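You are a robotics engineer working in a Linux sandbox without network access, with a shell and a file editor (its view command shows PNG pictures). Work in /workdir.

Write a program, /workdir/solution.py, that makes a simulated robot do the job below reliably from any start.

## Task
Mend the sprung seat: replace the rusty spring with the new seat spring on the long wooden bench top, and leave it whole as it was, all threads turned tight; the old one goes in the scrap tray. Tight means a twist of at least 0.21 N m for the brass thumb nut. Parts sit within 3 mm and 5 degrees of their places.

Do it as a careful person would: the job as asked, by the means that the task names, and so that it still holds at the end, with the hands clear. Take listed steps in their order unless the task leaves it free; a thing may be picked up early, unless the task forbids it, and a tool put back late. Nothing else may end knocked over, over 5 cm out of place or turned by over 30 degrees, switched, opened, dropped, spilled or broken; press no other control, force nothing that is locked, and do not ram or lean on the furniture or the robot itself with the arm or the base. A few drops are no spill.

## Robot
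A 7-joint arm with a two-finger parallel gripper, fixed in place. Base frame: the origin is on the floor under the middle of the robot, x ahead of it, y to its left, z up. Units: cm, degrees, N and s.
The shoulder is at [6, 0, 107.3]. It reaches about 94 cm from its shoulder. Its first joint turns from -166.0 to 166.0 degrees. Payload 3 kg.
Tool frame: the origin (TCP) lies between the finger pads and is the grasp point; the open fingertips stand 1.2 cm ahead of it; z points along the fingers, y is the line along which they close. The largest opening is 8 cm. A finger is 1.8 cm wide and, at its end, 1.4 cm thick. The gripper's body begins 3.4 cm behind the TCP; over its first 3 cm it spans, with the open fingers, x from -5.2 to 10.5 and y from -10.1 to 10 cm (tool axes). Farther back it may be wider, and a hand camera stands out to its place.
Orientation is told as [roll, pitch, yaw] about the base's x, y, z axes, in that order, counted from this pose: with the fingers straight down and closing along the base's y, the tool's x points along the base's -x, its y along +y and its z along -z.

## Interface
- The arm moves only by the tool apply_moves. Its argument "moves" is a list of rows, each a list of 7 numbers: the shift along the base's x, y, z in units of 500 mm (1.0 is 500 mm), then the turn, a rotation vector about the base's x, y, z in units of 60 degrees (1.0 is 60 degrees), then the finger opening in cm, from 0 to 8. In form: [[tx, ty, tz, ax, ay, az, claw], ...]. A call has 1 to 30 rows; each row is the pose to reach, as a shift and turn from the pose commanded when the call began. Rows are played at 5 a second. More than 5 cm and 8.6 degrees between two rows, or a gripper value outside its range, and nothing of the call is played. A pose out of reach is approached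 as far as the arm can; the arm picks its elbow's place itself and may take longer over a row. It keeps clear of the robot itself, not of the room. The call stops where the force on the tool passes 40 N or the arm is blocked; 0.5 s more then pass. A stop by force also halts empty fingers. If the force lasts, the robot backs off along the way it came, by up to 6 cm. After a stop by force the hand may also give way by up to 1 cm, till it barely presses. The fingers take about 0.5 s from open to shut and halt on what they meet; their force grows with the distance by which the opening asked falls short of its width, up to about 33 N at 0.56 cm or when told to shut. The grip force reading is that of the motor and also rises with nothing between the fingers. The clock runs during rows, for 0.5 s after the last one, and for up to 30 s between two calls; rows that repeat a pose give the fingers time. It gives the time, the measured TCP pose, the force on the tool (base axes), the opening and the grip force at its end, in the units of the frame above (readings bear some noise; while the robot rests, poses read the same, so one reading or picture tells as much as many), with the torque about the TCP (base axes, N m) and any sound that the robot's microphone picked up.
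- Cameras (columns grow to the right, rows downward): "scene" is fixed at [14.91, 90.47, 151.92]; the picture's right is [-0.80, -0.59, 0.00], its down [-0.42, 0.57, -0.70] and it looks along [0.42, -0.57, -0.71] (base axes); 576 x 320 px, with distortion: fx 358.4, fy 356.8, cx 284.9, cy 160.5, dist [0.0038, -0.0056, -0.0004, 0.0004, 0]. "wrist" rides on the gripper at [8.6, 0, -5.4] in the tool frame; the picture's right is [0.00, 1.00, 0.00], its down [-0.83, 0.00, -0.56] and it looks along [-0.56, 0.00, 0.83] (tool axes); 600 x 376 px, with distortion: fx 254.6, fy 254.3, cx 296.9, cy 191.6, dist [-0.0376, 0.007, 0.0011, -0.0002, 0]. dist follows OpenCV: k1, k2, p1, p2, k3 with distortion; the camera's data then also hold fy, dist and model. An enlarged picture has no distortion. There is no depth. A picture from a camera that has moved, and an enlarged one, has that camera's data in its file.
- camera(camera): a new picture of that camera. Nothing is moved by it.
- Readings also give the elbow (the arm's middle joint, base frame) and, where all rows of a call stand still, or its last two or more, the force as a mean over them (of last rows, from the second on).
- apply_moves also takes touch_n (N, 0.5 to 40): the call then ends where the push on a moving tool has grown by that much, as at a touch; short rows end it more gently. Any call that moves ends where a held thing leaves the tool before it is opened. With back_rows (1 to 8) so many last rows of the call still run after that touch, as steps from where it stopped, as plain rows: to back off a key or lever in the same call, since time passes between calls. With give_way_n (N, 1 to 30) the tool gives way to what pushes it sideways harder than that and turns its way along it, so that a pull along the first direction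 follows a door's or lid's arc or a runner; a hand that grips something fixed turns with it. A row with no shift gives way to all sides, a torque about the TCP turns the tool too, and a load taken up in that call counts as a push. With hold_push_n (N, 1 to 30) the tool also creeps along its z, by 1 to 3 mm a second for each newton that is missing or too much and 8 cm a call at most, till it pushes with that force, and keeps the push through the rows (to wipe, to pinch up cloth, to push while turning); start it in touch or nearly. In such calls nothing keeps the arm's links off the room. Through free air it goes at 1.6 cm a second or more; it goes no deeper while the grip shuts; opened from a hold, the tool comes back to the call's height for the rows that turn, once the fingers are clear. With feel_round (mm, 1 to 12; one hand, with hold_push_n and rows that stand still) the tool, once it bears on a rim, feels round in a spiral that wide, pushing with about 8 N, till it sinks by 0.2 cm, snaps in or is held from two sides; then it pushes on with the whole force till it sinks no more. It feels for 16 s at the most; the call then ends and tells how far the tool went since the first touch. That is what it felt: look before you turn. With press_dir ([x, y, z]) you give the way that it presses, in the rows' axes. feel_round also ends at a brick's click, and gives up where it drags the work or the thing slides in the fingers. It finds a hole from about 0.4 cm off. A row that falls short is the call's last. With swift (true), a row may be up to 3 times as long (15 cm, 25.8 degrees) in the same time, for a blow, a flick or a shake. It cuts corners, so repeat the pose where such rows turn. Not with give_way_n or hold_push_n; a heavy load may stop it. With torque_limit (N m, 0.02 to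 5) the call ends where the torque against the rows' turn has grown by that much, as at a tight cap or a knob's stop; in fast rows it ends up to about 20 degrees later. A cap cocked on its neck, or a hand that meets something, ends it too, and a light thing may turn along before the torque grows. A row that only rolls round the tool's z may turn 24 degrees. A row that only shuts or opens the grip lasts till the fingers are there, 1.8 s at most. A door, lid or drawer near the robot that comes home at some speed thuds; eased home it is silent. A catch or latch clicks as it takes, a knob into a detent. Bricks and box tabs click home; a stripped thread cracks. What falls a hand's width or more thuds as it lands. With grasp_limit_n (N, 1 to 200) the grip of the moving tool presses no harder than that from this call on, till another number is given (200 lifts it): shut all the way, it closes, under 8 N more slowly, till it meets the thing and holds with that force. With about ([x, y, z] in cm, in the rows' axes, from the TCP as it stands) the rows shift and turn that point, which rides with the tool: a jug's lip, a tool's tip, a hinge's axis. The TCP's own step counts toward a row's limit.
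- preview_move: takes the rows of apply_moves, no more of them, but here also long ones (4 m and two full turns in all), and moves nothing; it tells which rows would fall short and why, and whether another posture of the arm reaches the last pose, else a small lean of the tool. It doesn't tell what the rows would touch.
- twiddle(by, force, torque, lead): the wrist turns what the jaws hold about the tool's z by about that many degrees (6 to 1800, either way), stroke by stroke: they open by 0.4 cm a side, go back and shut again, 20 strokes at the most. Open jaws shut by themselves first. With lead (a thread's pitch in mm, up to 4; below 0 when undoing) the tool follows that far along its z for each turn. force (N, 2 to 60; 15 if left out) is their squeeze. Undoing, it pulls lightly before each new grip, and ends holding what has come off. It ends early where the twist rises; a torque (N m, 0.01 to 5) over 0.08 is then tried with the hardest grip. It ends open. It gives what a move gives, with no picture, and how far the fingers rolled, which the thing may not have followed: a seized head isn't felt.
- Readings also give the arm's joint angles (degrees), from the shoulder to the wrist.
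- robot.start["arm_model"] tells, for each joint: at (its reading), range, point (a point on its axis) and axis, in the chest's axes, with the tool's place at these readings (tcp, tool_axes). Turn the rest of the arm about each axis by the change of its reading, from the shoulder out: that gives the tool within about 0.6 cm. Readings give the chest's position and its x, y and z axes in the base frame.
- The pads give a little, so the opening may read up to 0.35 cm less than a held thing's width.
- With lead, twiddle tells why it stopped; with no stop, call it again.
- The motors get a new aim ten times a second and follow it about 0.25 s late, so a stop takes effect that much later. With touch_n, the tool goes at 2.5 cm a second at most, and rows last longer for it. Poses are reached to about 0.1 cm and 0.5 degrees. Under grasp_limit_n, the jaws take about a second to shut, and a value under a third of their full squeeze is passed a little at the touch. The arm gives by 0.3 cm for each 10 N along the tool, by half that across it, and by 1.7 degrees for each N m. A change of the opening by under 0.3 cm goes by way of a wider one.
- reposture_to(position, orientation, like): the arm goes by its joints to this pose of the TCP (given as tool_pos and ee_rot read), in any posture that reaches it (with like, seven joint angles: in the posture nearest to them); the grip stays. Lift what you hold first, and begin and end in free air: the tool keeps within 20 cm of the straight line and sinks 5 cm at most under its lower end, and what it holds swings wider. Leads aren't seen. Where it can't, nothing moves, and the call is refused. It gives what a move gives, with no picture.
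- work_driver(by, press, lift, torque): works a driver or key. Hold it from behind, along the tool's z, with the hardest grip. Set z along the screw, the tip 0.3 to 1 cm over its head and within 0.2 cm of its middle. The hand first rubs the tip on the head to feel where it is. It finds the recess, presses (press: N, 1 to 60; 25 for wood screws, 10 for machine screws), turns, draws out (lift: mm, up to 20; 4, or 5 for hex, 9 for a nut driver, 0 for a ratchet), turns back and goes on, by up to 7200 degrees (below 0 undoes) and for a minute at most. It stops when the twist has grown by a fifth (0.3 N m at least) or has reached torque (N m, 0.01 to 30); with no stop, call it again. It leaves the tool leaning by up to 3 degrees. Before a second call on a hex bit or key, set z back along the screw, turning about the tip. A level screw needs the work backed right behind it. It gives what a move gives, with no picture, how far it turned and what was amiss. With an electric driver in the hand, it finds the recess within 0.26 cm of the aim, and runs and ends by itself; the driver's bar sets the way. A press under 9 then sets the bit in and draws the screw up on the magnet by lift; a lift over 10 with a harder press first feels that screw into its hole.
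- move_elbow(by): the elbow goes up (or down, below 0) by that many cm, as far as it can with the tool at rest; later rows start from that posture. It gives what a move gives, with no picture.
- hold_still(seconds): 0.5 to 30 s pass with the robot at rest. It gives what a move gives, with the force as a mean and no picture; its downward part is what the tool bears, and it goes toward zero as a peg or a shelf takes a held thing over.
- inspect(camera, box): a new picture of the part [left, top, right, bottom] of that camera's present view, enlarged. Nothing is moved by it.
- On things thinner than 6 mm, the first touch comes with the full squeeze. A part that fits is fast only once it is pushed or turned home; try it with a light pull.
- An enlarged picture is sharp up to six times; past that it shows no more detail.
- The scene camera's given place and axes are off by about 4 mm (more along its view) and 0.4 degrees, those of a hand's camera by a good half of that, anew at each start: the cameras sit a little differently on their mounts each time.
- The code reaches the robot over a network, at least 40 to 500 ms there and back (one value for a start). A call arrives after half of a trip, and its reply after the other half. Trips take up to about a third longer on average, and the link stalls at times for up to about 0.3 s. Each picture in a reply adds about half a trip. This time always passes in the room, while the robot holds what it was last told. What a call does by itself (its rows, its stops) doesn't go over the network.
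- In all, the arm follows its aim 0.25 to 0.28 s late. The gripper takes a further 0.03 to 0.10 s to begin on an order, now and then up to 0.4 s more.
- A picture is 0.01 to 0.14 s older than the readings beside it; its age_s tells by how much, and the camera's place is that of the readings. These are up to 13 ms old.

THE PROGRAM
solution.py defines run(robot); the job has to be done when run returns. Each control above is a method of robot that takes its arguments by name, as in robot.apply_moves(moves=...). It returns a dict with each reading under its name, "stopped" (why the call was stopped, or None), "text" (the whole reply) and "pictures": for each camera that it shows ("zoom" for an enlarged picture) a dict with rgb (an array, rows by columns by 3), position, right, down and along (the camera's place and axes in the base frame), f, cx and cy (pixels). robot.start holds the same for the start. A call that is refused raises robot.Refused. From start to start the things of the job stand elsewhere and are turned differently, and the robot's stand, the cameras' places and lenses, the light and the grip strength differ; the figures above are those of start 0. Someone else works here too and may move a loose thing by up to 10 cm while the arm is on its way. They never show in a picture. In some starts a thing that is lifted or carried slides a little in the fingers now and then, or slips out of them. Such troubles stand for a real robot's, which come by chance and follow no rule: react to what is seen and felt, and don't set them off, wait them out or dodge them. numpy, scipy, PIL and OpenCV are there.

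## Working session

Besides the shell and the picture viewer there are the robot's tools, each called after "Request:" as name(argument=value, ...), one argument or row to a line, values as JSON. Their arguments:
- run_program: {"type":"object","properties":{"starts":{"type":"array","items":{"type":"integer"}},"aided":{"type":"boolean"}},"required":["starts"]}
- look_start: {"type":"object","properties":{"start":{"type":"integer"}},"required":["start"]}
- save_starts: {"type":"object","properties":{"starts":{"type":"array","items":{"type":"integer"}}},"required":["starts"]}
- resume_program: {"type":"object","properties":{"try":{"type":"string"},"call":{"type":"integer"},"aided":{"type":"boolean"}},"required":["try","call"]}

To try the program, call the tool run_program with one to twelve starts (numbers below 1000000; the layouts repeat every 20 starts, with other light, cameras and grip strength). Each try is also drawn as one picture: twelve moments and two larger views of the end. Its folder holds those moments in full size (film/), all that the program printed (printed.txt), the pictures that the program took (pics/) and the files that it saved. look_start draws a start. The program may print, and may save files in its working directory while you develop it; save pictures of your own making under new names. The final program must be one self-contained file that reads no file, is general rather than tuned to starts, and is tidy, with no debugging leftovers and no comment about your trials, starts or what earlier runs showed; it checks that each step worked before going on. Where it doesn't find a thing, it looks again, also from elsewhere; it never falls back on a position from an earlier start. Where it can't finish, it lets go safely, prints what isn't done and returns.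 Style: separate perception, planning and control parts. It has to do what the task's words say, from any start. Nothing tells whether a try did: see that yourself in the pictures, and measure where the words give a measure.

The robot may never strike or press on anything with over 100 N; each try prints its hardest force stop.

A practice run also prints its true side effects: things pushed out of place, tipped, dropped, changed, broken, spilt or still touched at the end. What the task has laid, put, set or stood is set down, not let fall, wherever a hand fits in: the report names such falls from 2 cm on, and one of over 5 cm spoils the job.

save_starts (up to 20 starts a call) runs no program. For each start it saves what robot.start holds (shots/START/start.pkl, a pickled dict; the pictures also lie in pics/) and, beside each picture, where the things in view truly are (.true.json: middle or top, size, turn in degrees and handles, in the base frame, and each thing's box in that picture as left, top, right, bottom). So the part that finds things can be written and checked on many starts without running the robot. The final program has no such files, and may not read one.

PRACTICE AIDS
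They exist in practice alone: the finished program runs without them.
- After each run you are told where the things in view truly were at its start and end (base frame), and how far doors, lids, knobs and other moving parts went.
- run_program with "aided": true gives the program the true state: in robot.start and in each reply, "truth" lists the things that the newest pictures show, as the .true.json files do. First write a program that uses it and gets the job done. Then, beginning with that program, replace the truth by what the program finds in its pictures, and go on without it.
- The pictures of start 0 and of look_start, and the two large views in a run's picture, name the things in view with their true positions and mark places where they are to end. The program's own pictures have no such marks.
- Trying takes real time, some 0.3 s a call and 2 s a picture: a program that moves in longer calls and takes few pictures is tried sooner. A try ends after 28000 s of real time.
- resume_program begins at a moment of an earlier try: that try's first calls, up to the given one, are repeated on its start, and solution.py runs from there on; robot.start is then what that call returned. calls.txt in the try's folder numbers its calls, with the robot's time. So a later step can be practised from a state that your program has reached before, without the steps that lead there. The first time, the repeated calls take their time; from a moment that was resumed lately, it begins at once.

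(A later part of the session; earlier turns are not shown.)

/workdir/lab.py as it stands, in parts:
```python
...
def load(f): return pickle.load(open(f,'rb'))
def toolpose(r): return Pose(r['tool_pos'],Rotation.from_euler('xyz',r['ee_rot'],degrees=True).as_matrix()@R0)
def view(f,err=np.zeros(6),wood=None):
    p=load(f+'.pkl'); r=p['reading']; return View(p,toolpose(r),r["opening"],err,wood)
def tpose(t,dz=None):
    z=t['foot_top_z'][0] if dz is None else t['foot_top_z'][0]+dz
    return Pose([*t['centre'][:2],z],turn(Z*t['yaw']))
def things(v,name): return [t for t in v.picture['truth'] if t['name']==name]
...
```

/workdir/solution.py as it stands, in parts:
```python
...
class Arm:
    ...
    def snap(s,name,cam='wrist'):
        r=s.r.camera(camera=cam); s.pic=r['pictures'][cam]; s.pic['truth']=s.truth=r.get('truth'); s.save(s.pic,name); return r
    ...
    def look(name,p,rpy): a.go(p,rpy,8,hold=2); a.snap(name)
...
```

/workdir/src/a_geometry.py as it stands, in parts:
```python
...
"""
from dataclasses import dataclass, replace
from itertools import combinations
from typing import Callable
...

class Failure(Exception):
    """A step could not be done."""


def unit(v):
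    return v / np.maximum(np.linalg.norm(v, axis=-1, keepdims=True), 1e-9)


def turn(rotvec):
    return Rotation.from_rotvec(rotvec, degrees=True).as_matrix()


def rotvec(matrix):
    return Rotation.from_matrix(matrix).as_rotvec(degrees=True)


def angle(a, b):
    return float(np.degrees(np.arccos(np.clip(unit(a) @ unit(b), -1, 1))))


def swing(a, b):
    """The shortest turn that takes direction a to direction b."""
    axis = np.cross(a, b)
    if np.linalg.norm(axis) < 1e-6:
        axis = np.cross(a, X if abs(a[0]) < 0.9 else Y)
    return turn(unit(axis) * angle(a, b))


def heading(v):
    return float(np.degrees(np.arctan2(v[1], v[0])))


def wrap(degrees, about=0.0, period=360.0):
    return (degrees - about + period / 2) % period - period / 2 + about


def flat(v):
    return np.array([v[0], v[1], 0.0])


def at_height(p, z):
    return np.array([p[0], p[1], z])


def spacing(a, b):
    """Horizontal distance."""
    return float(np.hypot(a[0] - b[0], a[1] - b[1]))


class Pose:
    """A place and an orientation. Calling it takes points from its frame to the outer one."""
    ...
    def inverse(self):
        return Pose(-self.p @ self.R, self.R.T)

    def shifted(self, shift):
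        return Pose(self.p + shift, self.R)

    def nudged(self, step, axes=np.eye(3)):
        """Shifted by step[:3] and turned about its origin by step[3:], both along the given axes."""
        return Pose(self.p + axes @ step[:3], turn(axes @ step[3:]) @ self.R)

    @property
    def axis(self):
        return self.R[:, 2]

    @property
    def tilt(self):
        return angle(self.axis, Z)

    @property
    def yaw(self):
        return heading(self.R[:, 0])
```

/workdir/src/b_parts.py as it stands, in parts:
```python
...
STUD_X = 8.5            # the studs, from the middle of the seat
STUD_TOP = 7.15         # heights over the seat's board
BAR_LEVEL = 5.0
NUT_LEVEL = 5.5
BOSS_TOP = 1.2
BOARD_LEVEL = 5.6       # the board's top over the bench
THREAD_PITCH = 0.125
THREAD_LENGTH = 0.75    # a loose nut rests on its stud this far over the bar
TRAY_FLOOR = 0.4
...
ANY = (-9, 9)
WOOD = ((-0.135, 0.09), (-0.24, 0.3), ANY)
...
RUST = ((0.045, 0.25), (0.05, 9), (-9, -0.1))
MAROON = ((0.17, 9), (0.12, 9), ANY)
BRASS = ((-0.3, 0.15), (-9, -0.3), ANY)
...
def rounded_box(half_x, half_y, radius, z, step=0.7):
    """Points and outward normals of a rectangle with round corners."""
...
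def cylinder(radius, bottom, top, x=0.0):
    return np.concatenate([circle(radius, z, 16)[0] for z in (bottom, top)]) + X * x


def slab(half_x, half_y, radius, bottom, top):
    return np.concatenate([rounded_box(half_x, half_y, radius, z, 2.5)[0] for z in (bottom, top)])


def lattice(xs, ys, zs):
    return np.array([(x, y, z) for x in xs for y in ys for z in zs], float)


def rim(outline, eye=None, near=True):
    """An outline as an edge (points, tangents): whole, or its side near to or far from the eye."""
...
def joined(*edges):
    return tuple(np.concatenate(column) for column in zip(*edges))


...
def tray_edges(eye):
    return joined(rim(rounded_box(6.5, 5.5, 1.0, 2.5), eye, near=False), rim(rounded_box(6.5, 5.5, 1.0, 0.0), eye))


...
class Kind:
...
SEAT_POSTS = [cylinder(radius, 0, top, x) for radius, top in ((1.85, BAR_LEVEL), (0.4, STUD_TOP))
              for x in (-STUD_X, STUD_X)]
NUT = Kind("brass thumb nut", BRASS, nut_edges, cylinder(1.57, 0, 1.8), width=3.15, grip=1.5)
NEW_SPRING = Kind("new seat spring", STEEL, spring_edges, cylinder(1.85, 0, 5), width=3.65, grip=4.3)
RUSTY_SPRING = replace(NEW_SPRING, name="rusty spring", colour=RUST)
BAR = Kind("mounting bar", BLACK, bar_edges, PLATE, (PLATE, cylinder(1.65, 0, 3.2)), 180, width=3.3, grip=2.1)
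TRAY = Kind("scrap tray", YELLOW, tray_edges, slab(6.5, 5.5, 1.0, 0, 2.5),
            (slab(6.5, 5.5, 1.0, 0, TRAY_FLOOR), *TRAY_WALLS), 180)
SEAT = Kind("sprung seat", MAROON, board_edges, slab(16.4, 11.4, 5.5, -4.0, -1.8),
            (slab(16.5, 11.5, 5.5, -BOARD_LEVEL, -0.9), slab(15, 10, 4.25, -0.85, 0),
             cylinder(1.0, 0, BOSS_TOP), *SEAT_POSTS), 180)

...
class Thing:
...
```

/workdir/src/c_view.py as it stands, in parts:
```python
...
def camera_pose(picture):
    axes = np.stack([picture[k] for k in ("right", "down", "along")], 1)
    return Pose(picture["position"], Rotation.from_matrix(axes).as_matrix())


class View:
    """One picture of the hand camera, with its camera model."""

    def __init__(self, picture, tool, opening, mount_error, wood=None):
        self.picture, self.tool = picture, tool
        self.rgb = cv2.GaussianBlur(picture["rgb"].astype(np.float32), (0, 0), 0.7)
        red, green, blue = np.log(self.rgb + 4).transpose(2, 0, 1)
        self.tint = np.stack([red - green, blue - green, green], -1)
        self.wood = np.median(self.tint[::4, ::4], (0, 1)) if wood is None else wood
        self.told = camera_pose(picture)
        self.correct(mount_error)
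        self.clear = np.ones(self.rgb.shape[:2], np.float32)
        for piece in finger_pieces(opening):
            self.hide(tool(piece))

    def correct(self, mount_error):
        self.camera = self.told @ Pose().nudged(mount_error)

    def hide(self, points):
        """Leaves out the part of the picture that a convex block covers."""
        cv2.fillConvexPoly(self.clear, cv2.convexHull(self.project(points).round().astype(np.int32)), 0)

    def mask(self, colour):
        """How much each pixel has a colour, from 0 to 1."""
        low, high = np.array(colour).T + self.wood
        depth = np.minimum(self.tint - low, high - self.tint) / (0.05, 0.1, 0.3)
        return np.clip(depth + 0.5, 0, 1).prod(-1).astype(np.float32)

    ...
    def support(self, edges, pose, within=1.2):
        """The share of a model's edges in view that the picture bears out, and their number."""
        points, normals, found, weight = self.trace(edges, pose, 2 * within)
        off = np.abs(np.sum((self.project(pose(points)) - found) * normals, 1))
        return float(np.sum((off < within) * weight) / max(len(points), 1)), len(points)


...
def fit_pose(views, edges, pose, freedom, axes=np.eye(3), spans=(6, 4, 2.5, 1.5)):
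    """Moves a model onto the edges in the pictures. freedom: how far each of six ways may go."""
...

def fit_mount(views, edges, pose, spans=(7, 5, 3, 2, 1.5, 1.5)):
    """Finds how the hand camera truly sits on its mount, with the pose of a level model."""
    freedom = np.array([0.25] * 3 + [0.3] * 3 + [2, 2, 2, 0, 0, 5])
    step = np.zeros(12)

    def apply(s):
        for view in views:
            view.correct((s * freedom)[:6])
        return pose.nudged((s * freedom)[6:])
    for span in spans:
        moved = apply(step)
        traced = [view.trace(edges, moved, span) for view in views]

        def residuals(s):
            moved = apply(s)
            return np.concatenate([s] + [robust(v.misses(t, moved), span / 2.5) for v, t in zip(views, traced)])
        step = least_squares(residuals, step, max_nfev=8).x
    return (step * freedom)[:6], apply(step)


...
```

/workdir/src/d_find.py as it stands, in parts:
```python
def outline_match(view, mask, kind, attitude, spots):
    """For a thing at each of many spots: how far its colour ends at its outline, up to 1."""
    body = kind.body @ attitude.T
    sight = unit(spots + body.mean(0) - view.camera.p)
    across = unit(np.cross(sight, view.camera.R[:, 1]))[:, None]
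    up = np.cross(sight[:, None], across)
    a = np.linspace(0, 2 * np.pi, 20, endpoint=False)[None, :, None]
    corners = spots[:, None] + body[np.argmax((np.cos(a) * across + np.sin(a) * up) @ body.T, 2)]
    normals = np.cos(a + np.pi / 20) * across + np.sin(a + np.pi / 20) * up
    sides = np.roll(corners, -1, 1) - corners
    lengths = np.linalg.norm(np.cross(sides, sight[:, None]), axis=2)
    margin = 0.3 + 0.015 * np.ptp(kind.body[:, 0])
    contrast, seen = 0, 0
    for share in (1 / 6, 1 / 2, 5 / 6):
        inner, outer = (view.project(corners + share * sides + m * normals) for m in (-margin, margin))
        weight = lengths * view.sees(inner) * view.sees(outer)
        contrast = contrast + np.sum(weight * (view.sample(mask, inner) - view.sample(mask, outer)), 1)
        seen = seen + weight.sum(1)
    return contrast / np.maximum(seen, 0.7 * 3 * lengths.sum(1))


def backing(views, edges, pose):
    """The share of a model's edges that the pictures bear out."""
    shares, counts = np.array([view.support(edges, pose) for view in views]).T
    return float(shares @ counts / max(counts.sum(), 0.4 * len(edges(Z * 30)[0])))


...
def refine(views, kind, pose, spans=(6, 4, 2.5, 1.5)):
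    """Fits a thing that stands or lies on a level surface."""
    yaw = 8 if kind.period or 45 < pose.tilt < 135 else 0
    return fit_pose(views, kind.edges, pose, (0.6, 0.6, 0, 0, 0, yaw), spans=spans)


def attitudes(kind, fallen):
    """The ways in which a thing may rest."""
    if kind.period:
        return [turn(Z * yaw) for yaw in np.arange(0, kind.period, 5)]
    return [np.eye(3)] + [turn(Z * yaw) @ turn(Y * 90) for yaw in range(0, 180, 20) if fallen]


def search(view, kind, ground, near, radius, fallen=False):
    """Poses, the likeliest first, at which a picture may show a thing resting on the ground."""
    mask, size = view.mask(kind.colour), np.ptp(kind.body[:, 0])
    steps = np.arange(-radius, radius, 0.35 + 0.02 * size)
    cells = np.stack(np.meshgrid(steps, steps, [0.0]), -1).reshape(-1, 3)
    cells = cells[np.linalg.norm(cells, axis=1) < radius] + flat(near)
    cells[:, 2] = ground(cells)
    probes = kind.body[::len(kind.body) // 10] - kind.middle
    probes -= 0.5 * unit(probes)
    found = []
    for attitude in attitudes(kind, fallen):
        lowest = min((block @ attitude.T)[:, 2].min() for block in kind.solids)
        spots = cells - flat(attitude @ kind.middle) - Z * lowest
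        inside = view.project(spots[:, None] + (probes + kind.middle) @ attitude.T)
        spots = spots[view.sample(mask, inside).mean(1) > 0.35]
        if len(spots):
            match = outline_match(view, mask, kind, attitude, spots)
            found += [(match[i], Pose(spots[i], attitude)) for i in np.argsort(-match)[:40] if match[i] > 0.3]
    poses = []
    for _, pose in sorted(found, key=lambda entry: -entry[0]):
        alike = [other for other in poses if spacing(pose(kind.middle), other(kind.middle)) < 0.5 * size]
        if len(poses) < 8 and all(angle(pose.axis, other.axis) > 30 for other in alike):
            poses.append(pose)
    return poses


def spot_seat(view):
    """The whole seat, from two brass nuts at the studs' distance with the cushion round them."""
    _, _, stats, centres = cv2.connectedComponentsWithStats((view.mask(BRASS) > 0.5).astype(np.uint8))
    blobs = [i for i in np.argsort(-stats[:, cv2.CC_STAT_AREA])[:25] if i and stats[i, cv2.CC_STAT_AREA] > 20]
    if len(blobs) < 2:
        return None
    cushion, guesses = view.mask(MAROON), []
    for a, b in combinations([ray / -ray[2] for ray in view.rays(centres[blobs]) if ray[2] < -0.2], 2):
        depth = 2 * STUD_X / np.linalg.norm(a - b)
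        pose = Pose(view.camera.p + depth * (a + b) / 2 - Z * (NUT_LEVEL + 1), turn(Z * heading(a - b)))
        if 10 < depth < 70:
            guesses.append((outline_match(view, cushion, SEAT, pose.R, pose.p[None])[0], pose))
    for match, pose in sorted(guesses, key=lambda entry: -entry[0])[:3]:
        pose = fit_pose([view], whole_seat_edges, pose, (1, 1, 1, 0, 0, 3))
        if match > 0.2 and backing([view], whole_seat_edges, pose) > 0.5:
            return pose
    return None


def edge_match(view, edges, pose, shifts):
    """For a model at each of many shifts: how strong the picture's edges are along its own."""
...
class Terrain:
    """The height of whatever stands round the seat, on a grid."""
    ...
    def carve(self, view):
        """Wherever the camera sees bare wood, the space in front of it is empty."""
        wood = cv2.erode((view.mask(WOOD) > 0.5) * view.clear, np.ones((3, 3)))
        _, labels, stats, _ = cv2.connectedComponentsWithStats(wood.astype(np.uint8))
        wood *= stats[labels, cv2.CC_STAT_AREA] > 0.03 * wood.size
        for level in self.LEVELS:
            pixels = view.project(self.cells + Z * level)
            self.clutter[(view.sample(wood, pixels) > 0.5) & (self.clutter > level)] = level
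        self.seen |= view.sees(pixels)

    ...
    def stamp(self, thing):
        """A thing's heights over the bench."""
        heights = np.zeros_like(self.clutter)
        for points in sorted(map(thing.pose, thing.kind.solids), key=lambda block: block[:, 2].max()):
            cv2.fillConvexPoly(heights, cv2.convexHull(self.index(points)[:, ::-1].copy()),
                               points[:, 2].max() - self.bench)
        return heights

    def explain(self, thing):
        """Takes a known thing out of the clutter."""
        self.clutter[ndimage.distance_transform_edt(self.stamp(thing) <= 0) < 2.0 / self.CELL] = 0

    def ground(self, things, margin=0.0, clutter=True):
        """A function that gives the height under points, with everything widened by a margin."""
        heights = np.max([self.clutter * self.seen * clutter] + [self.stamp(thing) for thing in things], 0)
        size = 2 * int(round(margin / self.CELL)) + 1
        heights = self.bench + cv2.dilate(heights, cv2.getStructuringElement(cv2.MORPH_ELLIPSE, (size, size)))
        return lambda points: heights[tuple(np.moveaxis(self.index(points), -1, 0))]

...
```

View /workdir/tmp/a.png

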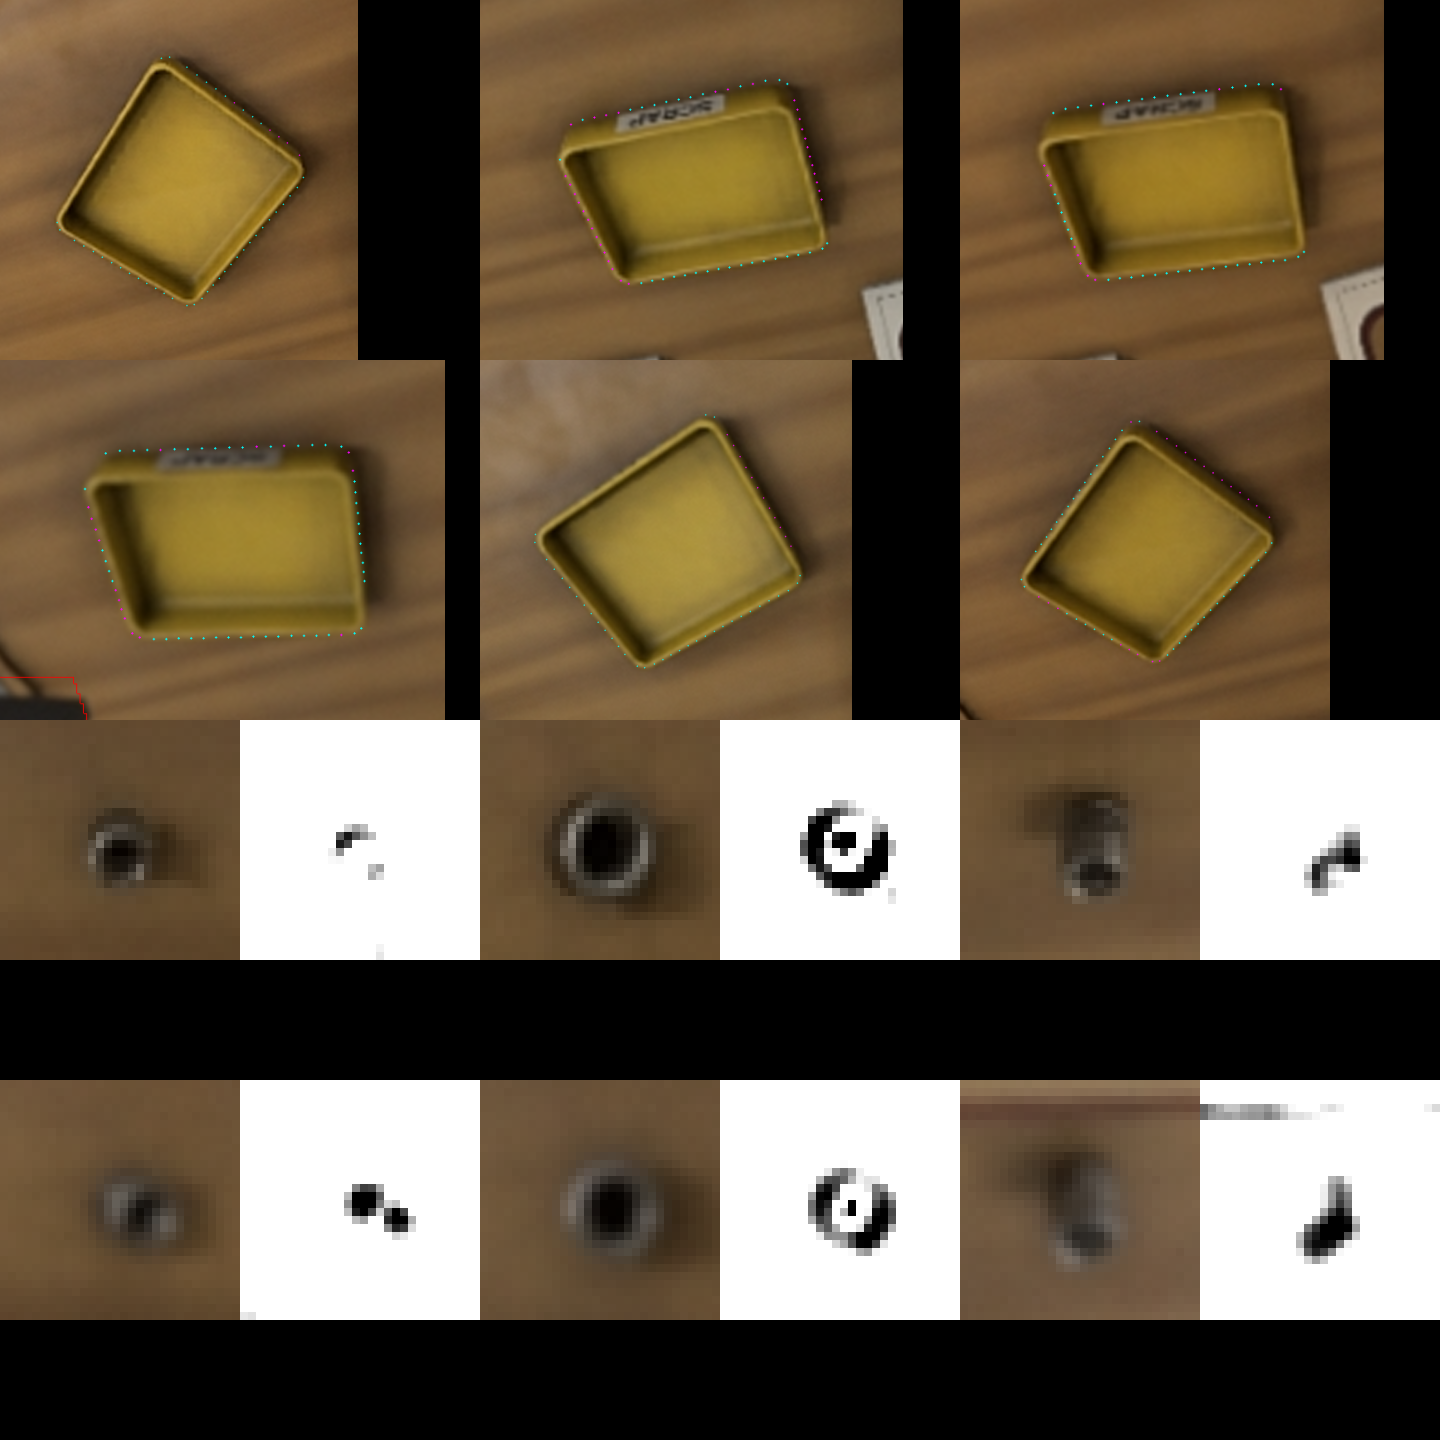

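```bash
cd /workdir; python - <<'E'
import re
def sub(f,a,b,n=1):
    s=open(f).read(); assert a in s,(f,a); open(f,'w').write(s.replace(a,b))
sub('src/b_parts.py','''    return joined(rim(rounded_box(6.5, 5.5, 1.0, 2.5), eye, near=False), rim(rounded_box(6.5, 5.5, 1.0, 0.0), eye))''','''    return joined(rim(rounded_box(6.45, 5.45, 1.0, 2.5)), rim(rounded_box(6.3, 5.3, 1.0, 0.1), eye))''')
sub('src/b_parts.py','''SEAT = Kind("sprung seat", MAROON, board_edges, slab(16.4, 11.4, 5.5, -4.0, -1.8),
            (slab(16.5, 11.5, 5.5, -BOARD_LEVEL, -0.9), slab(15, 10, 4.25, -0.85, 0),
             cylinder(1.0, 0, BOSS_TOP), *SEAT_POSTS), 180)''','''SEAT = Kind("sprung seat", UNLIKE_CUSHION, board_edges, BOARD,
            (BOARD, slab(16.5, 11.5, 5.5, -BOARD_LEVEL, -0.9), cylinder(1.0, 0, BOSS_TOP), *SEAT_POSTS), 180)''')
sub('src/b_parts.py','PLATE = ','BOARD = slab(15, 10, 4.25, -0.85, 0)\nPLATE = ')
sub('src/b_parts.py','MAROON = ((0.17, 9), (0.12, 9), ANY)','UNLIKE_CUSHION = ((-9, 0.13), ANY, ANY)')
sub('src/d_find.py','cushion, guesses = view.mask(MAROON), []','board, guesses = view.mask(SEAT.colour), []')
sub('src/d_find.py','outline_match(view, cushion,','outline_match(view, board,')
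sub('src/d_find.py','margin = 0.3 + 0.015 * np.ptp(kind.body[:, 0])','margin = 0.3 + 0.01 * np.ptp(kind.body[:, 0])')
sub('src/d_find.py','''        wood = cv2.erode((view.mask(WOOD) > 0.5) * view.clear, np.ones((3, 3)))
''','''        around = cv2.medianBlur(view.rgb.astype(np.uint8), 21).astype(np.float32)
        plain = np.abs(view.rgb - around).max(2) < 0.17 * around.max(2) + 3
        wood = cv2.erode((view.mask(WOOD) > 0.5) * plain * view.clear, np.ones((5, 5)))
''')
E
python t8.py
```

```text
0 [ 0.1  0.2 -0.1] 0.82 [ 0.2  0.1 -0.2] 0.83 None None
    new 0[0.3s] 0.58*(1.19) 0.29 0.39 0.36 0.33 0.24 0.54*(0.57) 0.22 | new 8[0.2s] 0.68*(0.13) 0.44 0.39 0.33 0.34 0.47 0.32 0.33 | new 9[0.2s] 0.34 0.40 0.32 0.24 0.24 0.26 0.31 0.26 | scra0[0.7s] 0.65*(0.23) | scra8[0.6s] 0.29 | scra9[0.7s] 0.75*(0.20) | spru1[0.3s] 0.63*(0.09) | spru2[0.3s] 0.22*(1.30)
2 [ 0.4  0.1 -0.1] 0.77 [ 0.3  0.1 -0.1] 0.80 None None
    new 0[0.2s] 0.73*(0.11) 0.47 0.34 0.31 0.32 0.21 0.30 0.30 | new 8[0.1s] 0.73*(0.14) 0.64 0.34 0.41 0.25 0.17 0.24 | new 9[0.2s] 0.39 0.36 0.28 0.27 0.26 0.24 0.22 0.29 | scra0[0.8s] 0.58*(0.29) | scra8[0.6s] 0.20 | scra9[0.8s] 0.59*(0.25) | spru1[0.2s] 0.12 | spru2[0.3s] 0.27
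4 [0.  0.1 0.1] 0.81 [0.  0.2 0.1] 0.78 None None
    new 0[0.2s] 0.90*(0.05) 0.42*(1.49) 0.37 0.33 0.36 0.37 0.38 0.20 | new 8[0.1s] 0.85*(0.10) 0.44 0.26 0.29 0.27 0.23 0.29 0.27 | new 9[0.2s] 0.38 0.32 0.23 0.29 0.17 0.30 0.30 | scra0[0.8s] 0.50*(0.15) | scra8[0.5s]  | scra9[0.7s] 0.54*(0.18) | spru1[0.2s] 0.61*(0.15) | spru2[0.3s] 0.40
5 [ 0.1 -0.1 -0.2] 0.78 [ 0.1 -0.  -0.3] 0.76 None None
    new 0[0.2s] 0.68*(0.24) 0.50 0.36 0.29 0.34 0.33 0.29 | new 8[0.1s] 0.61 0.72*(0.19) 0.40 0.46 0.30 0.19 0.30 0.29 | new 9[0.2s] 0.40 0.39 0.27 0.28 0.19 0.29 0.26 0.28 | scra0[0.8s] 0.66*(0.46) | scra8[0.5s]  | scra9[0.7s] 0.60*(0.36) | spru1[0.3s] 0.47*(0.28) | spru2[0.3s] 0.21
8 [-0.2  0.1  0.1] 0.75 [-0.2  0.1  0.1] 0.76 None None
    new 0[0.2s] 0.78*(0.18) 0.36 0.32 0.34 0.34 0.35 0.32 0.34 | new 8[0.1s] 0.81*(0.06) 0.33 0.44 0.24 0.29 0.26 0.24 0.35 | new 9[0.1s] 0.38 0.42 0.34 0.18 0.25 0.32 0.27 0.30 | scra0[0.7s] 0.52*(0.34) | scra8[0.5s]  | scra9[0.8s] 0.52*(0.28) | spru1[0.3s] 0.50*(0.10) | spru2[0.2s] 0.45*(0.74)
11 [ 0.1 -0.1 -0.2] 0.74 [ 0.  -0.1 -0.1] 0.77 None None
    new 0[0.2s] 0.78*(0.14) 0.42 0.45 0.29 0.29 0.21 0.22 0.26 | new 8[0.1s] 0.85*(0.09) 0.55 0.20 0.24 0.20 0.24 0.36 0.41 | new 9[0.2s] 0.39 0.26 0.32 0.25 0.27 0.26 0.35 0.32 | scra0[0.8s] 0.54*(0.47) | scra8[0.6s] 0.24 | scra9[0.8s] 0.51*(0.27) | spru1[0.3s] 0.55*(0.09) | spru2[0.3s] 0.31*(0.65)
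17 None [ 0.  -0.2  0.2] 0.76 None None
    new 0[0.2s] 0.68*(0.28) 0.39 0.34 0.38 0.46*(0.64) 0.32 0.15 0.19 | new 8[0.2s] 0.79*(0.25) 0.42 0.27 0.28 0.37 0.32 0.30 0.25 | new 9[0.2s] 0.29 0.41 0.26 0.20 0.35 0.24 | scra0[0.7s] 0.73*(0.36) | scra8[0.5s]  | scra9[0.7s] 0.75*(0.35) | spru1[0.2s] 0.34*(0.83) | spru2[0.3s] 0.20
19 [-0.1 -0.3 -0.2] 0.72 [ 0.  -0.2 -0.3] 0.84 None None
    new 0[0.2s] 0.74*(0.10) 0.43 0.31 0.29 0.33 0.34 0.27 0.31 | new 8[0.1s] 0.75*(0.10) 0.43 0.23 0.27 0.26 0.26 0.27 0.35 | new 9[0.2s] 0.45 0.39 0.34 0.30 0.26 0.28 0.34 0.25 | scra0[0.7s] 0.51*(0.45) 0.29 | scra8[0.5s]  | scra9[0.7s] 0.71*(0.27) | spru1[0.2s] 0.70*(0.22) | spru2[0.3s] 0.51*(0.13)
```

View /workdir/tmp/a.png

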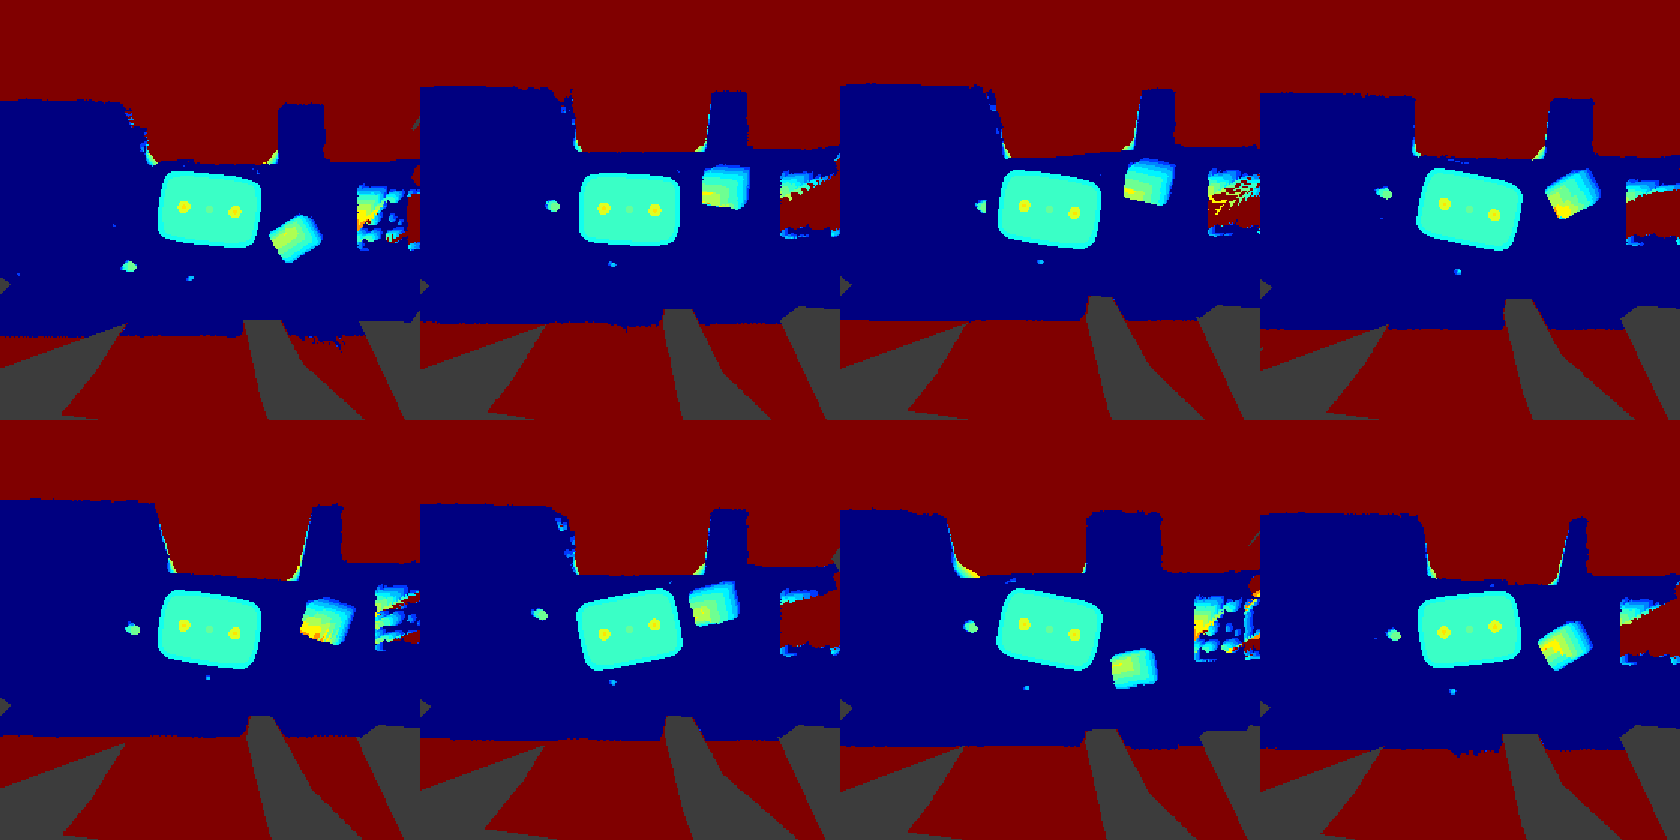

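```bash
cd /workdir; python - <<'E'
from lab import *
for s in range(20):
    st=load(f'shots/{s}/start.pkl'); m=toolpose(st).inverse()@camera_pose(st['pictures']['wrist'])
    print(s,st['chest position'],m.p.round(2),m.R[:,2].round(2),st['pictures']['wrist']['f'],st['pictures']['wrist']['rgb'].shape) if s%4==0 else None
print(st['arm_model'])
E
grep -rh -i "preview" runs/*/printed.txt | head -5; grep -l preview runs/*/solution.py; grep -rh "feel_round\|sank\|felt" runs/01[2-4]*/printed.txt | cut -c1-600 | head -4; cat runs/014_start13/solution.py | sed -n '60,140p'
```

```text
0 [-0.02, -0.01, 107.3] [ 8.6   0.06 -5.39] [-0.56  0.    0.83] 254.6 (376, 600, 3)
4 [-0.02, -0.01, 107.3] [ 8.65  0.   -5.39] [-0.56  0.    0.83] 254.6 (376, 600, 3)
8 [-0.01, -0.0, 107.3] [ 8.59  0.12 -5.39] [-0.56  0.    0.83] 254.6 (376, 600, 3)
12 [-0.02, 0.01, 107.29] [ 8.48 -0.1  -5.39] [-0.56  0.    0.83] 254.6 (376, 600, 3)
16 [-0.01, -0.01, 107.28] [ 8.6   0.06 -5.42] [-0.56  0.    0.83] 254.6 (376, 600, 3)
{'at': [55.65, -4.53, 0.42, 121.99, 0.03, 62.54, 56.06], 'range': [[-164.0, 164.0], [-99.0, 99.0], [-164.0, 164.0], [6.0, 174.0], [-164.0, 164.0], [-33.0, 179.0], [-209.0, 119.0]], 'point': [[6.0, 0.0, 0.0], [6.0, 0.0, 0.0], [4.59, -2.06, 31.5], [9.18, 4.76, 32.15], [30.33, 36.19, 21.77], [30.33, 36.19, 21.77], [35.24, 43.49, 11.07]], 'axis': [[0.0, 0.0, 1.0], [-0.8256, 0.5642, 0.0], [-0.0446, -0.0652, 0.9969], [-0.8297, 0.5581, -0.0006], [0.4955, 0.7361, -0.4611], [-0.8296, 0.5584, -0.0001], [0.0001, 0.0001, -1.0]], 'slides': [False, False, False, False, False, False, False], 'tcp': [35.24, 43.49, 1.07], 'tool_axes': [[-1.0, 0.0001, -0.0001], [0.0001, 1.0, 0.0001], [0.0001, 0.0001, -1.0]]}
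feel t 105.0 p [60.02, 24.03, 87.39] r [0.0, 0.1, -0.1] F [-0.98, 0.1, 2.08] T [0.0, 0.0, 0.0] op 3.06 gf 37.9 stopped in row 11: it sank and bears again, or is held from two sides; the commanded pose is now the measured one
feel t 117.2 p [60.0, 24.02, 87.37] r [-0.1, 0.2, -0.1] F [-0.55, 0.15, 3.23] T [0.01, 0.02, 0.0] op 3.06 gf 38.1 stopped in row 11: it sank and bears again, or is held from two sides; the commanded pose is now the measured one
feel t 127.4 p [59.92, 24.03, 87.4] r [-0.1, 0.2, -0.1] F [0.53, -1.38, 2.36] T [-0.01, 0.01, 0.0] op 3.06 gf 37.8 stopped in row 11: it sank and bears again, or is held from two sides; the commanded pose is now the measured one
def run(robot):
    a=Arm(robot); tr=robot.start['truth']
    s=np.array(find(tr,'brass thumb nut')[0]['centre']); s[2]=0; y0=find(tr,'brass thumb nut')[0]['yaw']
    def st(r,tag=''):
        a.snap('s'); print(tag,r['ee_rot'][2],r['ft_torque'][2],'gf',r['grasp_force'],'nut',a.tr('brass thumb nut')[0][1]-y0,'seat',a.tr('sprung seat')[0][1]-y0,(r['stopped'] or '')[11:45])
    a.go(s+[0,0,92],[0,0,0],4.6,hold=1); a.go(s+[0,0,86.6],step=2,hold=1)
    a.go(claw=0,hold=1,grasp_limit_n=200)
    a.roll(40,hold=1)
    for lim in(.1,.15,.2,.25,.3,.35,.45):
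        a.go(claw=4.4); a.go(s+[0,0,86.6],[0,0,60],astep=8); a.go(claw=0,hold=1)
        st(a.roll(-56,hold=2,torque_limit=lim,per=2),lim)
    a.go(claw=4.4); a.go(s+[0,0,86.6],[0,0,0],astep=8); a.go(claw=0,hold=1)
    for k in range(3): st(a.roll(3,hold=2),'undo')
    st(a.roll(70,hold=1),'undo')
    a.last=r=robot.twiddle(by=180,force=30,torque=.3,lead=1.25); a.sync(); print(extra(r)[-330:]); st(r)
    a.go(a.p+[0,0,5],claw=5)
```

```bash
cd /workdir; python - <<'E'
from lab import *
cal=load('tmp/cal.pkl')
for s in (0,4,8,17):
    vs=[view(f'runs/015_start{s}/{n}') for n in 'sv0 sv1 c0 c1 c2 c3 c4 c6 sv2 sv3'.split()]
    M=np.array([(v.tool.inverse()@v.told).p for v in vs]); print(s,M.mean(0),M.std(0)); print(M.T.round(2))
    st=load(f'shots/{s}/start.pkl'); print((toolpose(st).inverse()@camera_pose(st['pictures']['wrist'])).p)
E
```

```text
0 [ 8.58   0.038 -5.418] [0.038 0.044 0.019]
[[ 8.58  8.58  8.59  8.6   8.62  8.52  8.53  8.59  8.54  8.64]
 [ 0.05  0.04  0.07  0.05  0.01  0.02 -0.07  0.04  0.09  0.07]
 [-5.42 -5.4  -5.4  -5.43 -5.42 -5.43 -5.38 -5.4  -5.45 -5.43]]
[ 8.6   0.06 -5.39]
4 [ 8.612 -0.002 -5.411] [0.055 0.038 0.019]
[[ 8.64  8.63  8.65  8.68  8.6   8.58  8.47  8.65  8.61  8.62]
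 [-0.02  0.    0.01 -0.01 -0.07  0.08  0.   -0.02  0.04 -0.03]
 [-5.4  -5.41 -5.4  -5.45 -5.38 -5.41 -5.42 -5.43 -5.39 -5.42]]
[ 8.65  0.   -5.39]
8 [ 8.592  0.055 -5.404] [0.058 0.051 0.017]
[[ 8.61  8.6   8.63  8.59  8.69  8.49  8.52  8.61  8.55  8.65]
 [ 0.07  0.1   0.09  0.07 -0.01  0.06 -0.07  0.08  0.09  0.08]
 [-5.41 -5.39 -5.39 -5.44 -5.4  -5.39 -5.41 -5.38 -5.4  -5.42]]
[ 8.59  0.12 -5.39]
17 [ 8.502  0.027 -5.398] [0.05  0.043 0.014]
[[ 8.46  8.47  8.48  8.51  8.58  8.46  8.61  8.49  8.47  8.48]
 [ 0.03  0.04  0.06  0.02  0.1  -0.04 -0.05  0.05 -0.    0.06]
 [-5.4  -5.4  -5.39 -5.38 -5.41 -5.4  -5.4  -5.38 -5.4  -5.43]]
[ 8.5   0.04 -5.42]
```

```bash
cd /workdir; cat > t10.py <<'E'
from lab import *
for mode in 0,1,2:
  E=[]
  for s in (0,2,4,5,8,11,17,19):
    vs=[view(f'runs/015_start{s}/{n}') for n in 'sv1 c0 c1 c2 c3 c4 c6 n0 n1'.split()]
    m=vs[0].tool.inverse()@vs[0].told
    rot=np.array([rotvec((v.tool.inverse()@v.told).R@m.R.T) for v in vs])
    if mode==1:
        for v in vs: v.told=v.tool@m
    if mode==2:
        for v in vs: v.told=Pose(v.tool.p+v.told.R@m.R.T@m.p,v.told.R)
    T=tpose(things(vs[0],'sprung seat')[0],5.6)
    err,pose=fit_mount(vs,whole_seat_edges,T)
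    each=np.array([fit_pose([v],whole_seat_edges,pose,(.5,.5,0,0,0,3)).p-pose.p for v in vs])
    each2=np.array([fit_pose([v],board_edges,pose,(.5,.5,0,0,0,3)).p-pose.p for v in vs])
    E.append([*(pose.p-T.p),*each.std(0)[:2],*np.sqrt((each2**2).mean(0))[:2],backing(vs,whole_seat_edges,pose),*rot.std(0)])
  print(mode); print(np.array(E)); 
E
python t10.py
```

```text
0
[[ 0.001  0.052 -0.09   0.014  0.016  0.073  0.026  0.801  0.034  0.052  0.036]
 [ 0.01  -0.11  -0.111  0.011  0.018  0.064  0.031  0.786  0.087  0.056  0.029]
 [-0.06  -0.035 -0.092  0.015  0.013  0.07   0.028  0.785  0.036  0.032  0.017]
 [ 0.097  0.064  0.027  0.009  0.01   0.065  0.024  0.8    0.039  0.026  0.031]
 [-0.069  0.08  -0.023  0.011  0.013  0.059  0.02   0.755  0.039  0.015  0.035]
 [-0.051  0.045 -0.067  0.019  0.019  0.053  0.032  0.752  0.073  0.092  0.034]
 [ 0.129  0.083 -0.054  0.008  0.008  0.061  0.027  0.776  0.053  0.028  0.036]
 [ 0.111 -0.    -0.101  0.01   0.014  0.046  0.013  0.787  0.038  0.038  0.036]]
1
[[ 0.036 -0.024  0.007  0.012  0.02   0.072  0.035  0.807  0.034  0.052  0.036]
 [-0.042  0.004  0.037  0.007  0.015  0.072  0.03   0.791  0.087  0.056  0.029]
 [ 0.017 -0.037  0.023  0.014  0.01   0.068  0.029  0.786  0.036  0.032  0.017]
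 [ 0.019  0.02   0.001  0.011  0.017  0.074  0.035  0.795  0.039  0.026  0.031]
 [-0.028 -0.017 -0.032  0.01   0.018  0.059  0.026  0.754  0.039  0.015  0.035]
 [-0.052  0.01  -0.042  0.009  0.014  0.045  0.021  0.757  0.073  0.092  0.034]
 [ 0.053  0.005 -0.04   0.014  0.017  0.063  0.028  0.772  0.053  0.028  0.036]
 [ 0.009  0.035  0.085  0.01   0.009  0.045  0.016  0.785  0.038  0.038  0.036]]
2
[[ 0.024 -0.023 -0.022  0.012  0.02   0.071  0.027  0.808  0.034  0.052  0.036]
 [-0.048 -0.026  0.024  0.007  0.019  0.074  0.035  0.789  0.087  0.056  0.029]
 [ 0.022 -0.045  0.016  0.014  0.012  0.069  0.025  0.789  0.036  0.032  0.017]
 [ 0.028  0.021 -0.007  0.011  0.015  0.074  0.033  0.797  0.039  0.026  0.031]
 [-0.022 -0.008 -0.06   0.01   0.016  0.058  0.024  0.755  0.039  0.015  0.035]
 [-0.023 -0.018 -0.042  0.013  0.016  0.05   0.032  0.753  0.073  0.092  0.034]
 [ 0.057  0.019 -0.036  0.011  0.017  0.057  0.025  0.772  0.053  0.028  0.036]
 [ 0.012  0.022  0.033  0.012  0.01   0.046  0.013  0.785  0.038  0.038  0.036]]
```

```bash
cd /workdir; python - <<'E'
def sub(f,a,b):
    s=open(f).read(); assert a in s,(f,a); open(f,'w').write(s.replace(a,b))
sub('src/c_view.py','def __init__(self, picture, tool, opening, mount_error, wood=None):','def __init__(self, picture, tool, opening, mount, wood=None):')
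sub('src/c_view.py','''        self.told = camera_pose(picture)
        self.correct(mount_error)
''','''        self.camera = tool @ mount
''')
sub('src/c_view.py','''    def correct(self, mount_error):
        self.camera = self.told @ Pose().nudged(mount_error)

''','')
sub('src/c_view.py','''    def mask(self, colour):''','''    def without(self, blocks):
        view = copy(self)
        view.clear = self.clear.copy()
        for block in blocks:
            view.hide(block)
        return view

    def mask(self, colour):''')
sub('src/c_view.py','def fit_mount(views, edges, pose,','def fit_mount(views, mount, edges, pose,')
sub('src/c_view.py','view.correct((s * freedom)[:6])','view.camera = view.tool @ mount.nudged(s[:6] * freedom[:6])')
sub('src/c_view.py','return (step * freedom)[:6], apply(step)','return mount.nudged(step[:6] * freedom[:6]), apply(step)')
sub('src/c_view.py','return pose.nudged((s * freedom)[6:])','return pose.nudged(s[6:] * freedom[6:])')
sub('src/a_geometry.py','from dataclasses','from copy import copy\nfrom dataclasses')
sub('src/a_geometry.py','''class Failure(Exception):
    """A step could not be done."""
''','''class Failure(Exception):
    """The job can't be finished."""


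class Mishap(Failure):
    """A step went wrong, and may be tried again."""
''')
sub('src/b_parts.py','''    @property
    def solids(self):
        return self.blocks or (self.body,)
''','''    @property
    def solids(self):
        return self.blocks or (self.body,)

    @property
    def bulk(self):
        """Points that fill the box round its body."""
        return lattice(*(np.linspace(low, high, int((high - low) / 1.2) + 2)
                         for low, high in zip(self.body.min(0), self.body.max(0))))

    def depth(self, attitude):
        """How far it reaches under its origin."""
        return -min((block @ attitude.T)[:, 2].min() for block in self.solids)
''')
sub('src/d_find.py','''        lowest = min((block @ attitude.T)[:, 2].min() for block in kind.solids)
        spots = cells - flat(attitude @ kind.middle) - Z * lowest
''','''        spots = cells - flat(attitude @ kind.middle) + Z * kind.depth(attitude)
''')
sub('src/d_find.py','''def attitudes(kind, fallen):''','''def snap(view, kind, pose):
    """Moves a big thing that is placed to a centimetre or so onto the edges in a picture."""
    steps = np.arange(-1.5, 1.6, 0.125)
    shifts, best = lattice(steps, steps, (0,)), []
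    for yaw in np.arange(-4, 4.1, 1):
        turned = Pose(pose.p, turn(Z * yaw) @ pose.R)
        match = edge_match(view, kind.edges, turned, shifts)
        best.append((match.max(), turned.shifted(shifts[match.argmax()])))
    return max(best, key=lambda entry: entry[0])[1]


def attitudes(kind, fallen):''')
sub('src/d_find.py','''            poses.append(pose)
    return poses
''','''            poses.append(pose)
    return [refine([view], kind, snap(view, kind, pose) if kind.period else pose) for pose in poses]
''')
sub('src/d_find.py','''        heights = np.max([self.clutter * self.seen * clutter] + [self.stamp(thing) for thing in things], 0)
''','''        heights = np.max([self.heaps() * clutter] + [self.stamp(thing) for thing in things], 0)
''')
sub('src/d_find.py','''    def ground(self, things''','''    def heaps(self):
        """The clutter's heights; where its top wasn't seen, it is taken to rise steeply."""
        inside = cv2.distanceTransform(np.uint8(self.clutter * self.seen > 0), cv2.DIST_L2, 3) * self.CELL
        return np.minimum(self.clutter * self.seen, 2 + 4 * inside)

    def ground(self, things''')
E
cat > src/e_plan.py <<'E'
# ======================================================================================
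# Planning
# ======================================================================================

SHOULDER = np.array([6.0, 0.0, 107.3])
ARM_LENGTH = 71.0                   # from the shoulder to the middle of the wrist, at most
WRIST_BACK, WRIST_ASIDE = 20.7, 8.8  # from the TCP to the middle of the wrist
NEAREST = 30.0                      # the TCP keeps this far from the shoulder's column
ROLL_RANGE = (-100.0, 190.0)        # the tool's yaw, counted from the arm's bearing
FINGERS_DOWN = np.diag([-1.0, 1.0, -1.0])
OPEN_BY = 1.8                       # the jaws open this much wider than a thing


def bearing(point):
    return heading(point - SHOULDER)


def stance(tool):
    """A tool pose as x, y, z, its lean about x and y, and its yaw within the wrist's range."""
    lean = swing(-Z, tool.axis)
    yaw = heading((lean.T @ tool.R @ FINGERS_DOWN)[:, 0])
    return np.array([*tool.p, *rotvec(lean)[:2], wrap(yaw, bearing(tool.p) + np.mean(ROLL_RANGE))])


def tool_pose(values):
    return Pose(values[:3], turn([*values[3:5], 0]) @ turn(Z * values[5]) @ FINGERS_DOWN)


def aimed(place, yaw, lean=0.0):
    """A tool pose with the fingers leaning away from the robot."""
    return tool_pose([*place, *(turn(Z * bearing(place)) @ Y * -lean)[:2], yaw])


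def stretch(places, axes):
    """How far the arm has to stretch for a tool place and direction."""
    way = places - SHOULDER
    along = np.sum(way * axes, -1)
    return np.hypot(along - WRIST_BACK, np.linalg.norm(np.cross(way, axes), axis=-1) - WRIST_ASIDE)


def awkwardness(tool):
    """A cost for holding the tool at a pose; infinite where the arm can't."""
    values, length = stance(tool), stretch(tool.p, tool.axis)
    roll = values[5] - bearing(tool.p)
    if length > ARM_LENGTH or spacing(tool.p, SHOULDER) < NEAREST or not ROLL_RANGE[0] <= roll <= ROLL_RANGE[1]:
        return np.inf
    lean = np.linalg.norm(values[3:5])
    outward = unit(flat(tool.axis)) @ unit(flat(tool.p - SHOULDER))
    return abs(values[5]) / 45 + lean / 3 * (1.5 - outward / 2) + 2 * max(0.0, length - ARM_LENGTH + 1.5)


def hand_points(opening):
    """Points on the underside of the hand, in the tool frame."""
    fingers = [lattice((-half, half), (side * (opening / 2 + out),), (z,)) for side in (-1, 1)
               for half, out, z in ((0.9, 0, 1.2), (0.9, 1.4, 1.2), (1.0, 1.7, -1.3), (1.3, 2.6, -2.1), (1.5, 3.5, -2.9))]
    body = lattice(np.linspace(-5.2, 10.5, 11), np.linspace(-10.1, 10.1, 14), (-3.4,))
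    return np.concatenate([*fingers, body, lattice((-7.5, 2, 12), np.linspace(-10, 10, 5), (-10,))])


def headroom(ground, tool, points):
    points = tool(points)
    return float(np.min(points[:, 2] - ground(points)))


def viewpoint(ground, mount, target, distance, side=0.0, lean=0.0):
    """A tool pose from which the camera looks at a target, or None."""
    for farther, more_lean in product((0, 4, 9, 15), (0, 15, 30)):
        R = aimed(target, bearing(target) + side, lean + more_lean).R
        tool = Pose(target - R @ (mount.p + (distance + farther) * mount.axis), R)
        tool = tool.shifted(Z * max(0.0, 3 - headroom(ground, tool, hand_points(8))))
        if awkwardness(tool) < np.inf:
            return tool
    return None


def route(ground, start, goal, points, clearance, load=None):
    """Stances from over start to over goal that keep points clear of the ground.

    With a load (its points in the tool frame), the way stays low and over level ground.
    """
    first, last = stance(start), stance(goal)
    share = np.linspace(0, 1, 41)
    line = first + share[:, None] * (last - first)
    turns = np.array([tool_pose(values).R for values in line])
    points = points if load is None else np.concatenate([points, load])
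    offsets = np.einsum("nij,mj->nmi", turns, points)
    middle, detours = (first[:2] + last[:2]) / 2, np.arange(-24, 25, 4 if load is not None else 12)
    best = (np.inf, None)
    for via in middle + lattice(detours, detours, (0,))[:, :2]:
        corners = np.array([first[:2], via, last[:2]])
        marks = np.cumsum([0, *np.linalg.norm(np.diff(corners, axis=0), axis=1) + 1e-6])
        way, path = share * marks[-1], line.copy()
        path[:, 0], path[:, 1] = (np.interp(way, marks, column) for column in corners.T)
        under = ground(path[:, None, :3] + offsets)
        need = np.max(under - offsets[..., 2], 1) + clearance
        heights = np.max(need - 1.5 * np.maximum(np.abs(way[:, None] - way) - 1.2, 0), 1)
        path[:, 2] = np.maximum(heights, line[:, 2]) if load is None else heights
        cost = marks[-1] + np.abs(np.diff([first[2], *path[:, 2], last[2]])).sum()
        if load is not None:
            under = under[:, -len(load):]
            drop = path[:, 2] + offsets[:, -len(load):, 2].min(1) - under.min(1)
            cost += marks[-1] * np.mean(0.5 * drop + 3 * (np.ptp(under, axis=1) > 0.6))
        cost += 100 * max(0, stretch(path[:, :3], turns[:, :, 2]).max() - ARM_LENGTH)
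        cost += 100 * max(0, NEAREST - np.linalg.norm(path[:, :2] - SHOULDER[:2], axis=1).min())
        if cost < best[0]:
            best = (cost, path)
    return best[1]


def grips(thing, ground):
    """Ways to grip a thing, the best first: the tool's pose and the thing's pose in the tool frame."""
    kind, ways = thing.kind, []
    poses = [thing.pose]
    if kind.body is NEW_SPRING.body and thing.pose.tilt > 45:
        poses.append(thing.pose @ Pose(2 * kind.middle, turn(X * 180)))
    for pose in poses:
        tipped = 20 < pose.tilt < 160
        if kind.period:
            closings = [pose.R[:, 0], -pose.R[:, 0], pose.R[:, 1], -pose.R[:, 1]]
        elif tipped:
            closings = [unit(np.cross(Z, pose.axis)) * s for s in (-1, 1)]
        else:
            closings = [unit(np.cross(pose.axis, turn(Z * yaw) @ X)) for yaw in range(0, 360, 15)]
        for (rank, closing), lean in product(enumerate(closings), (0, 15, -15, 30, -30, 38, -38, 45, -45)):
            along = turn(closing * lean) @ unit(closing * closing[2] - Z)
            askew = angle(-along, pose.axis)
            place = pose(Z * (kind.grip - (0.6 if askew > 20 else 0)))
            tool = Pose(place, np.stack([np.cross(closing, along), closing, along], 1))
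            cost = awkwardness(tool) + askew / 2 + (10 if kind.period and rank > 1 else 0)
            if cost < np.inf:
                short = max(0.0, 0.2 - headroom(ground, tool, hand_points(kind.width + OPEN_BY)))
                tool = tool.shifted(Z * short)
                if short < 0.5:
                    ways.append((cost + 10 * short, tool, tool.inverse() @ pose))
    return [way[1:] for way in sorted(ways, key=lambda way: way[0])]


def placing(kind, held, goal, ground, now):
    """The best tool pose that puts a held thing at a goal, or None."""
    ways = []
    for spin in range(0, 360, kind.period or 10):
        tool = goal @ Pose(R=turn(Z * spin)) @ held.inverse()
        cost = awkwardness(tool) + abs(stance(tool)[5] - stance(now)[5]) / 90
        if cost < np.inf and headroom(ground, tool, hand_points(kind.width + OPEN_BY)) > 0.05:
            ways.append((cost, tool))
    return min(ways, key=lambda way: way[0])[1] if ways else None


def parking_spots(kind, room, bench, now, seat):
    """Poses on the bare bench, the best first: roomy, in easy reach and near."""
    steps = np.arange(-46, 47, 2.0)
    cells = lattice(steps, steps, (0,)) + at_height(seat.p, bench)
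    away = np.linalg.norm((cells - SHOULDER)[:, :2], axis=1)
    costs = (np.linalg.norm(cells - at_height(now.p, bench), axis=1) + 0.5 * np.linalg.norm(cells - seat.p, axis=1)
             + 3 * np.maximum(NEAREST + 6 - away, 0) + 3 * np.maximum(away - 68, 0))
    spots = []
    for yaw in (0, 25, -25, 50, -50, 90) if kind.period else (0,):
        attitude = turn(Z * (seat.yaw + yaw))
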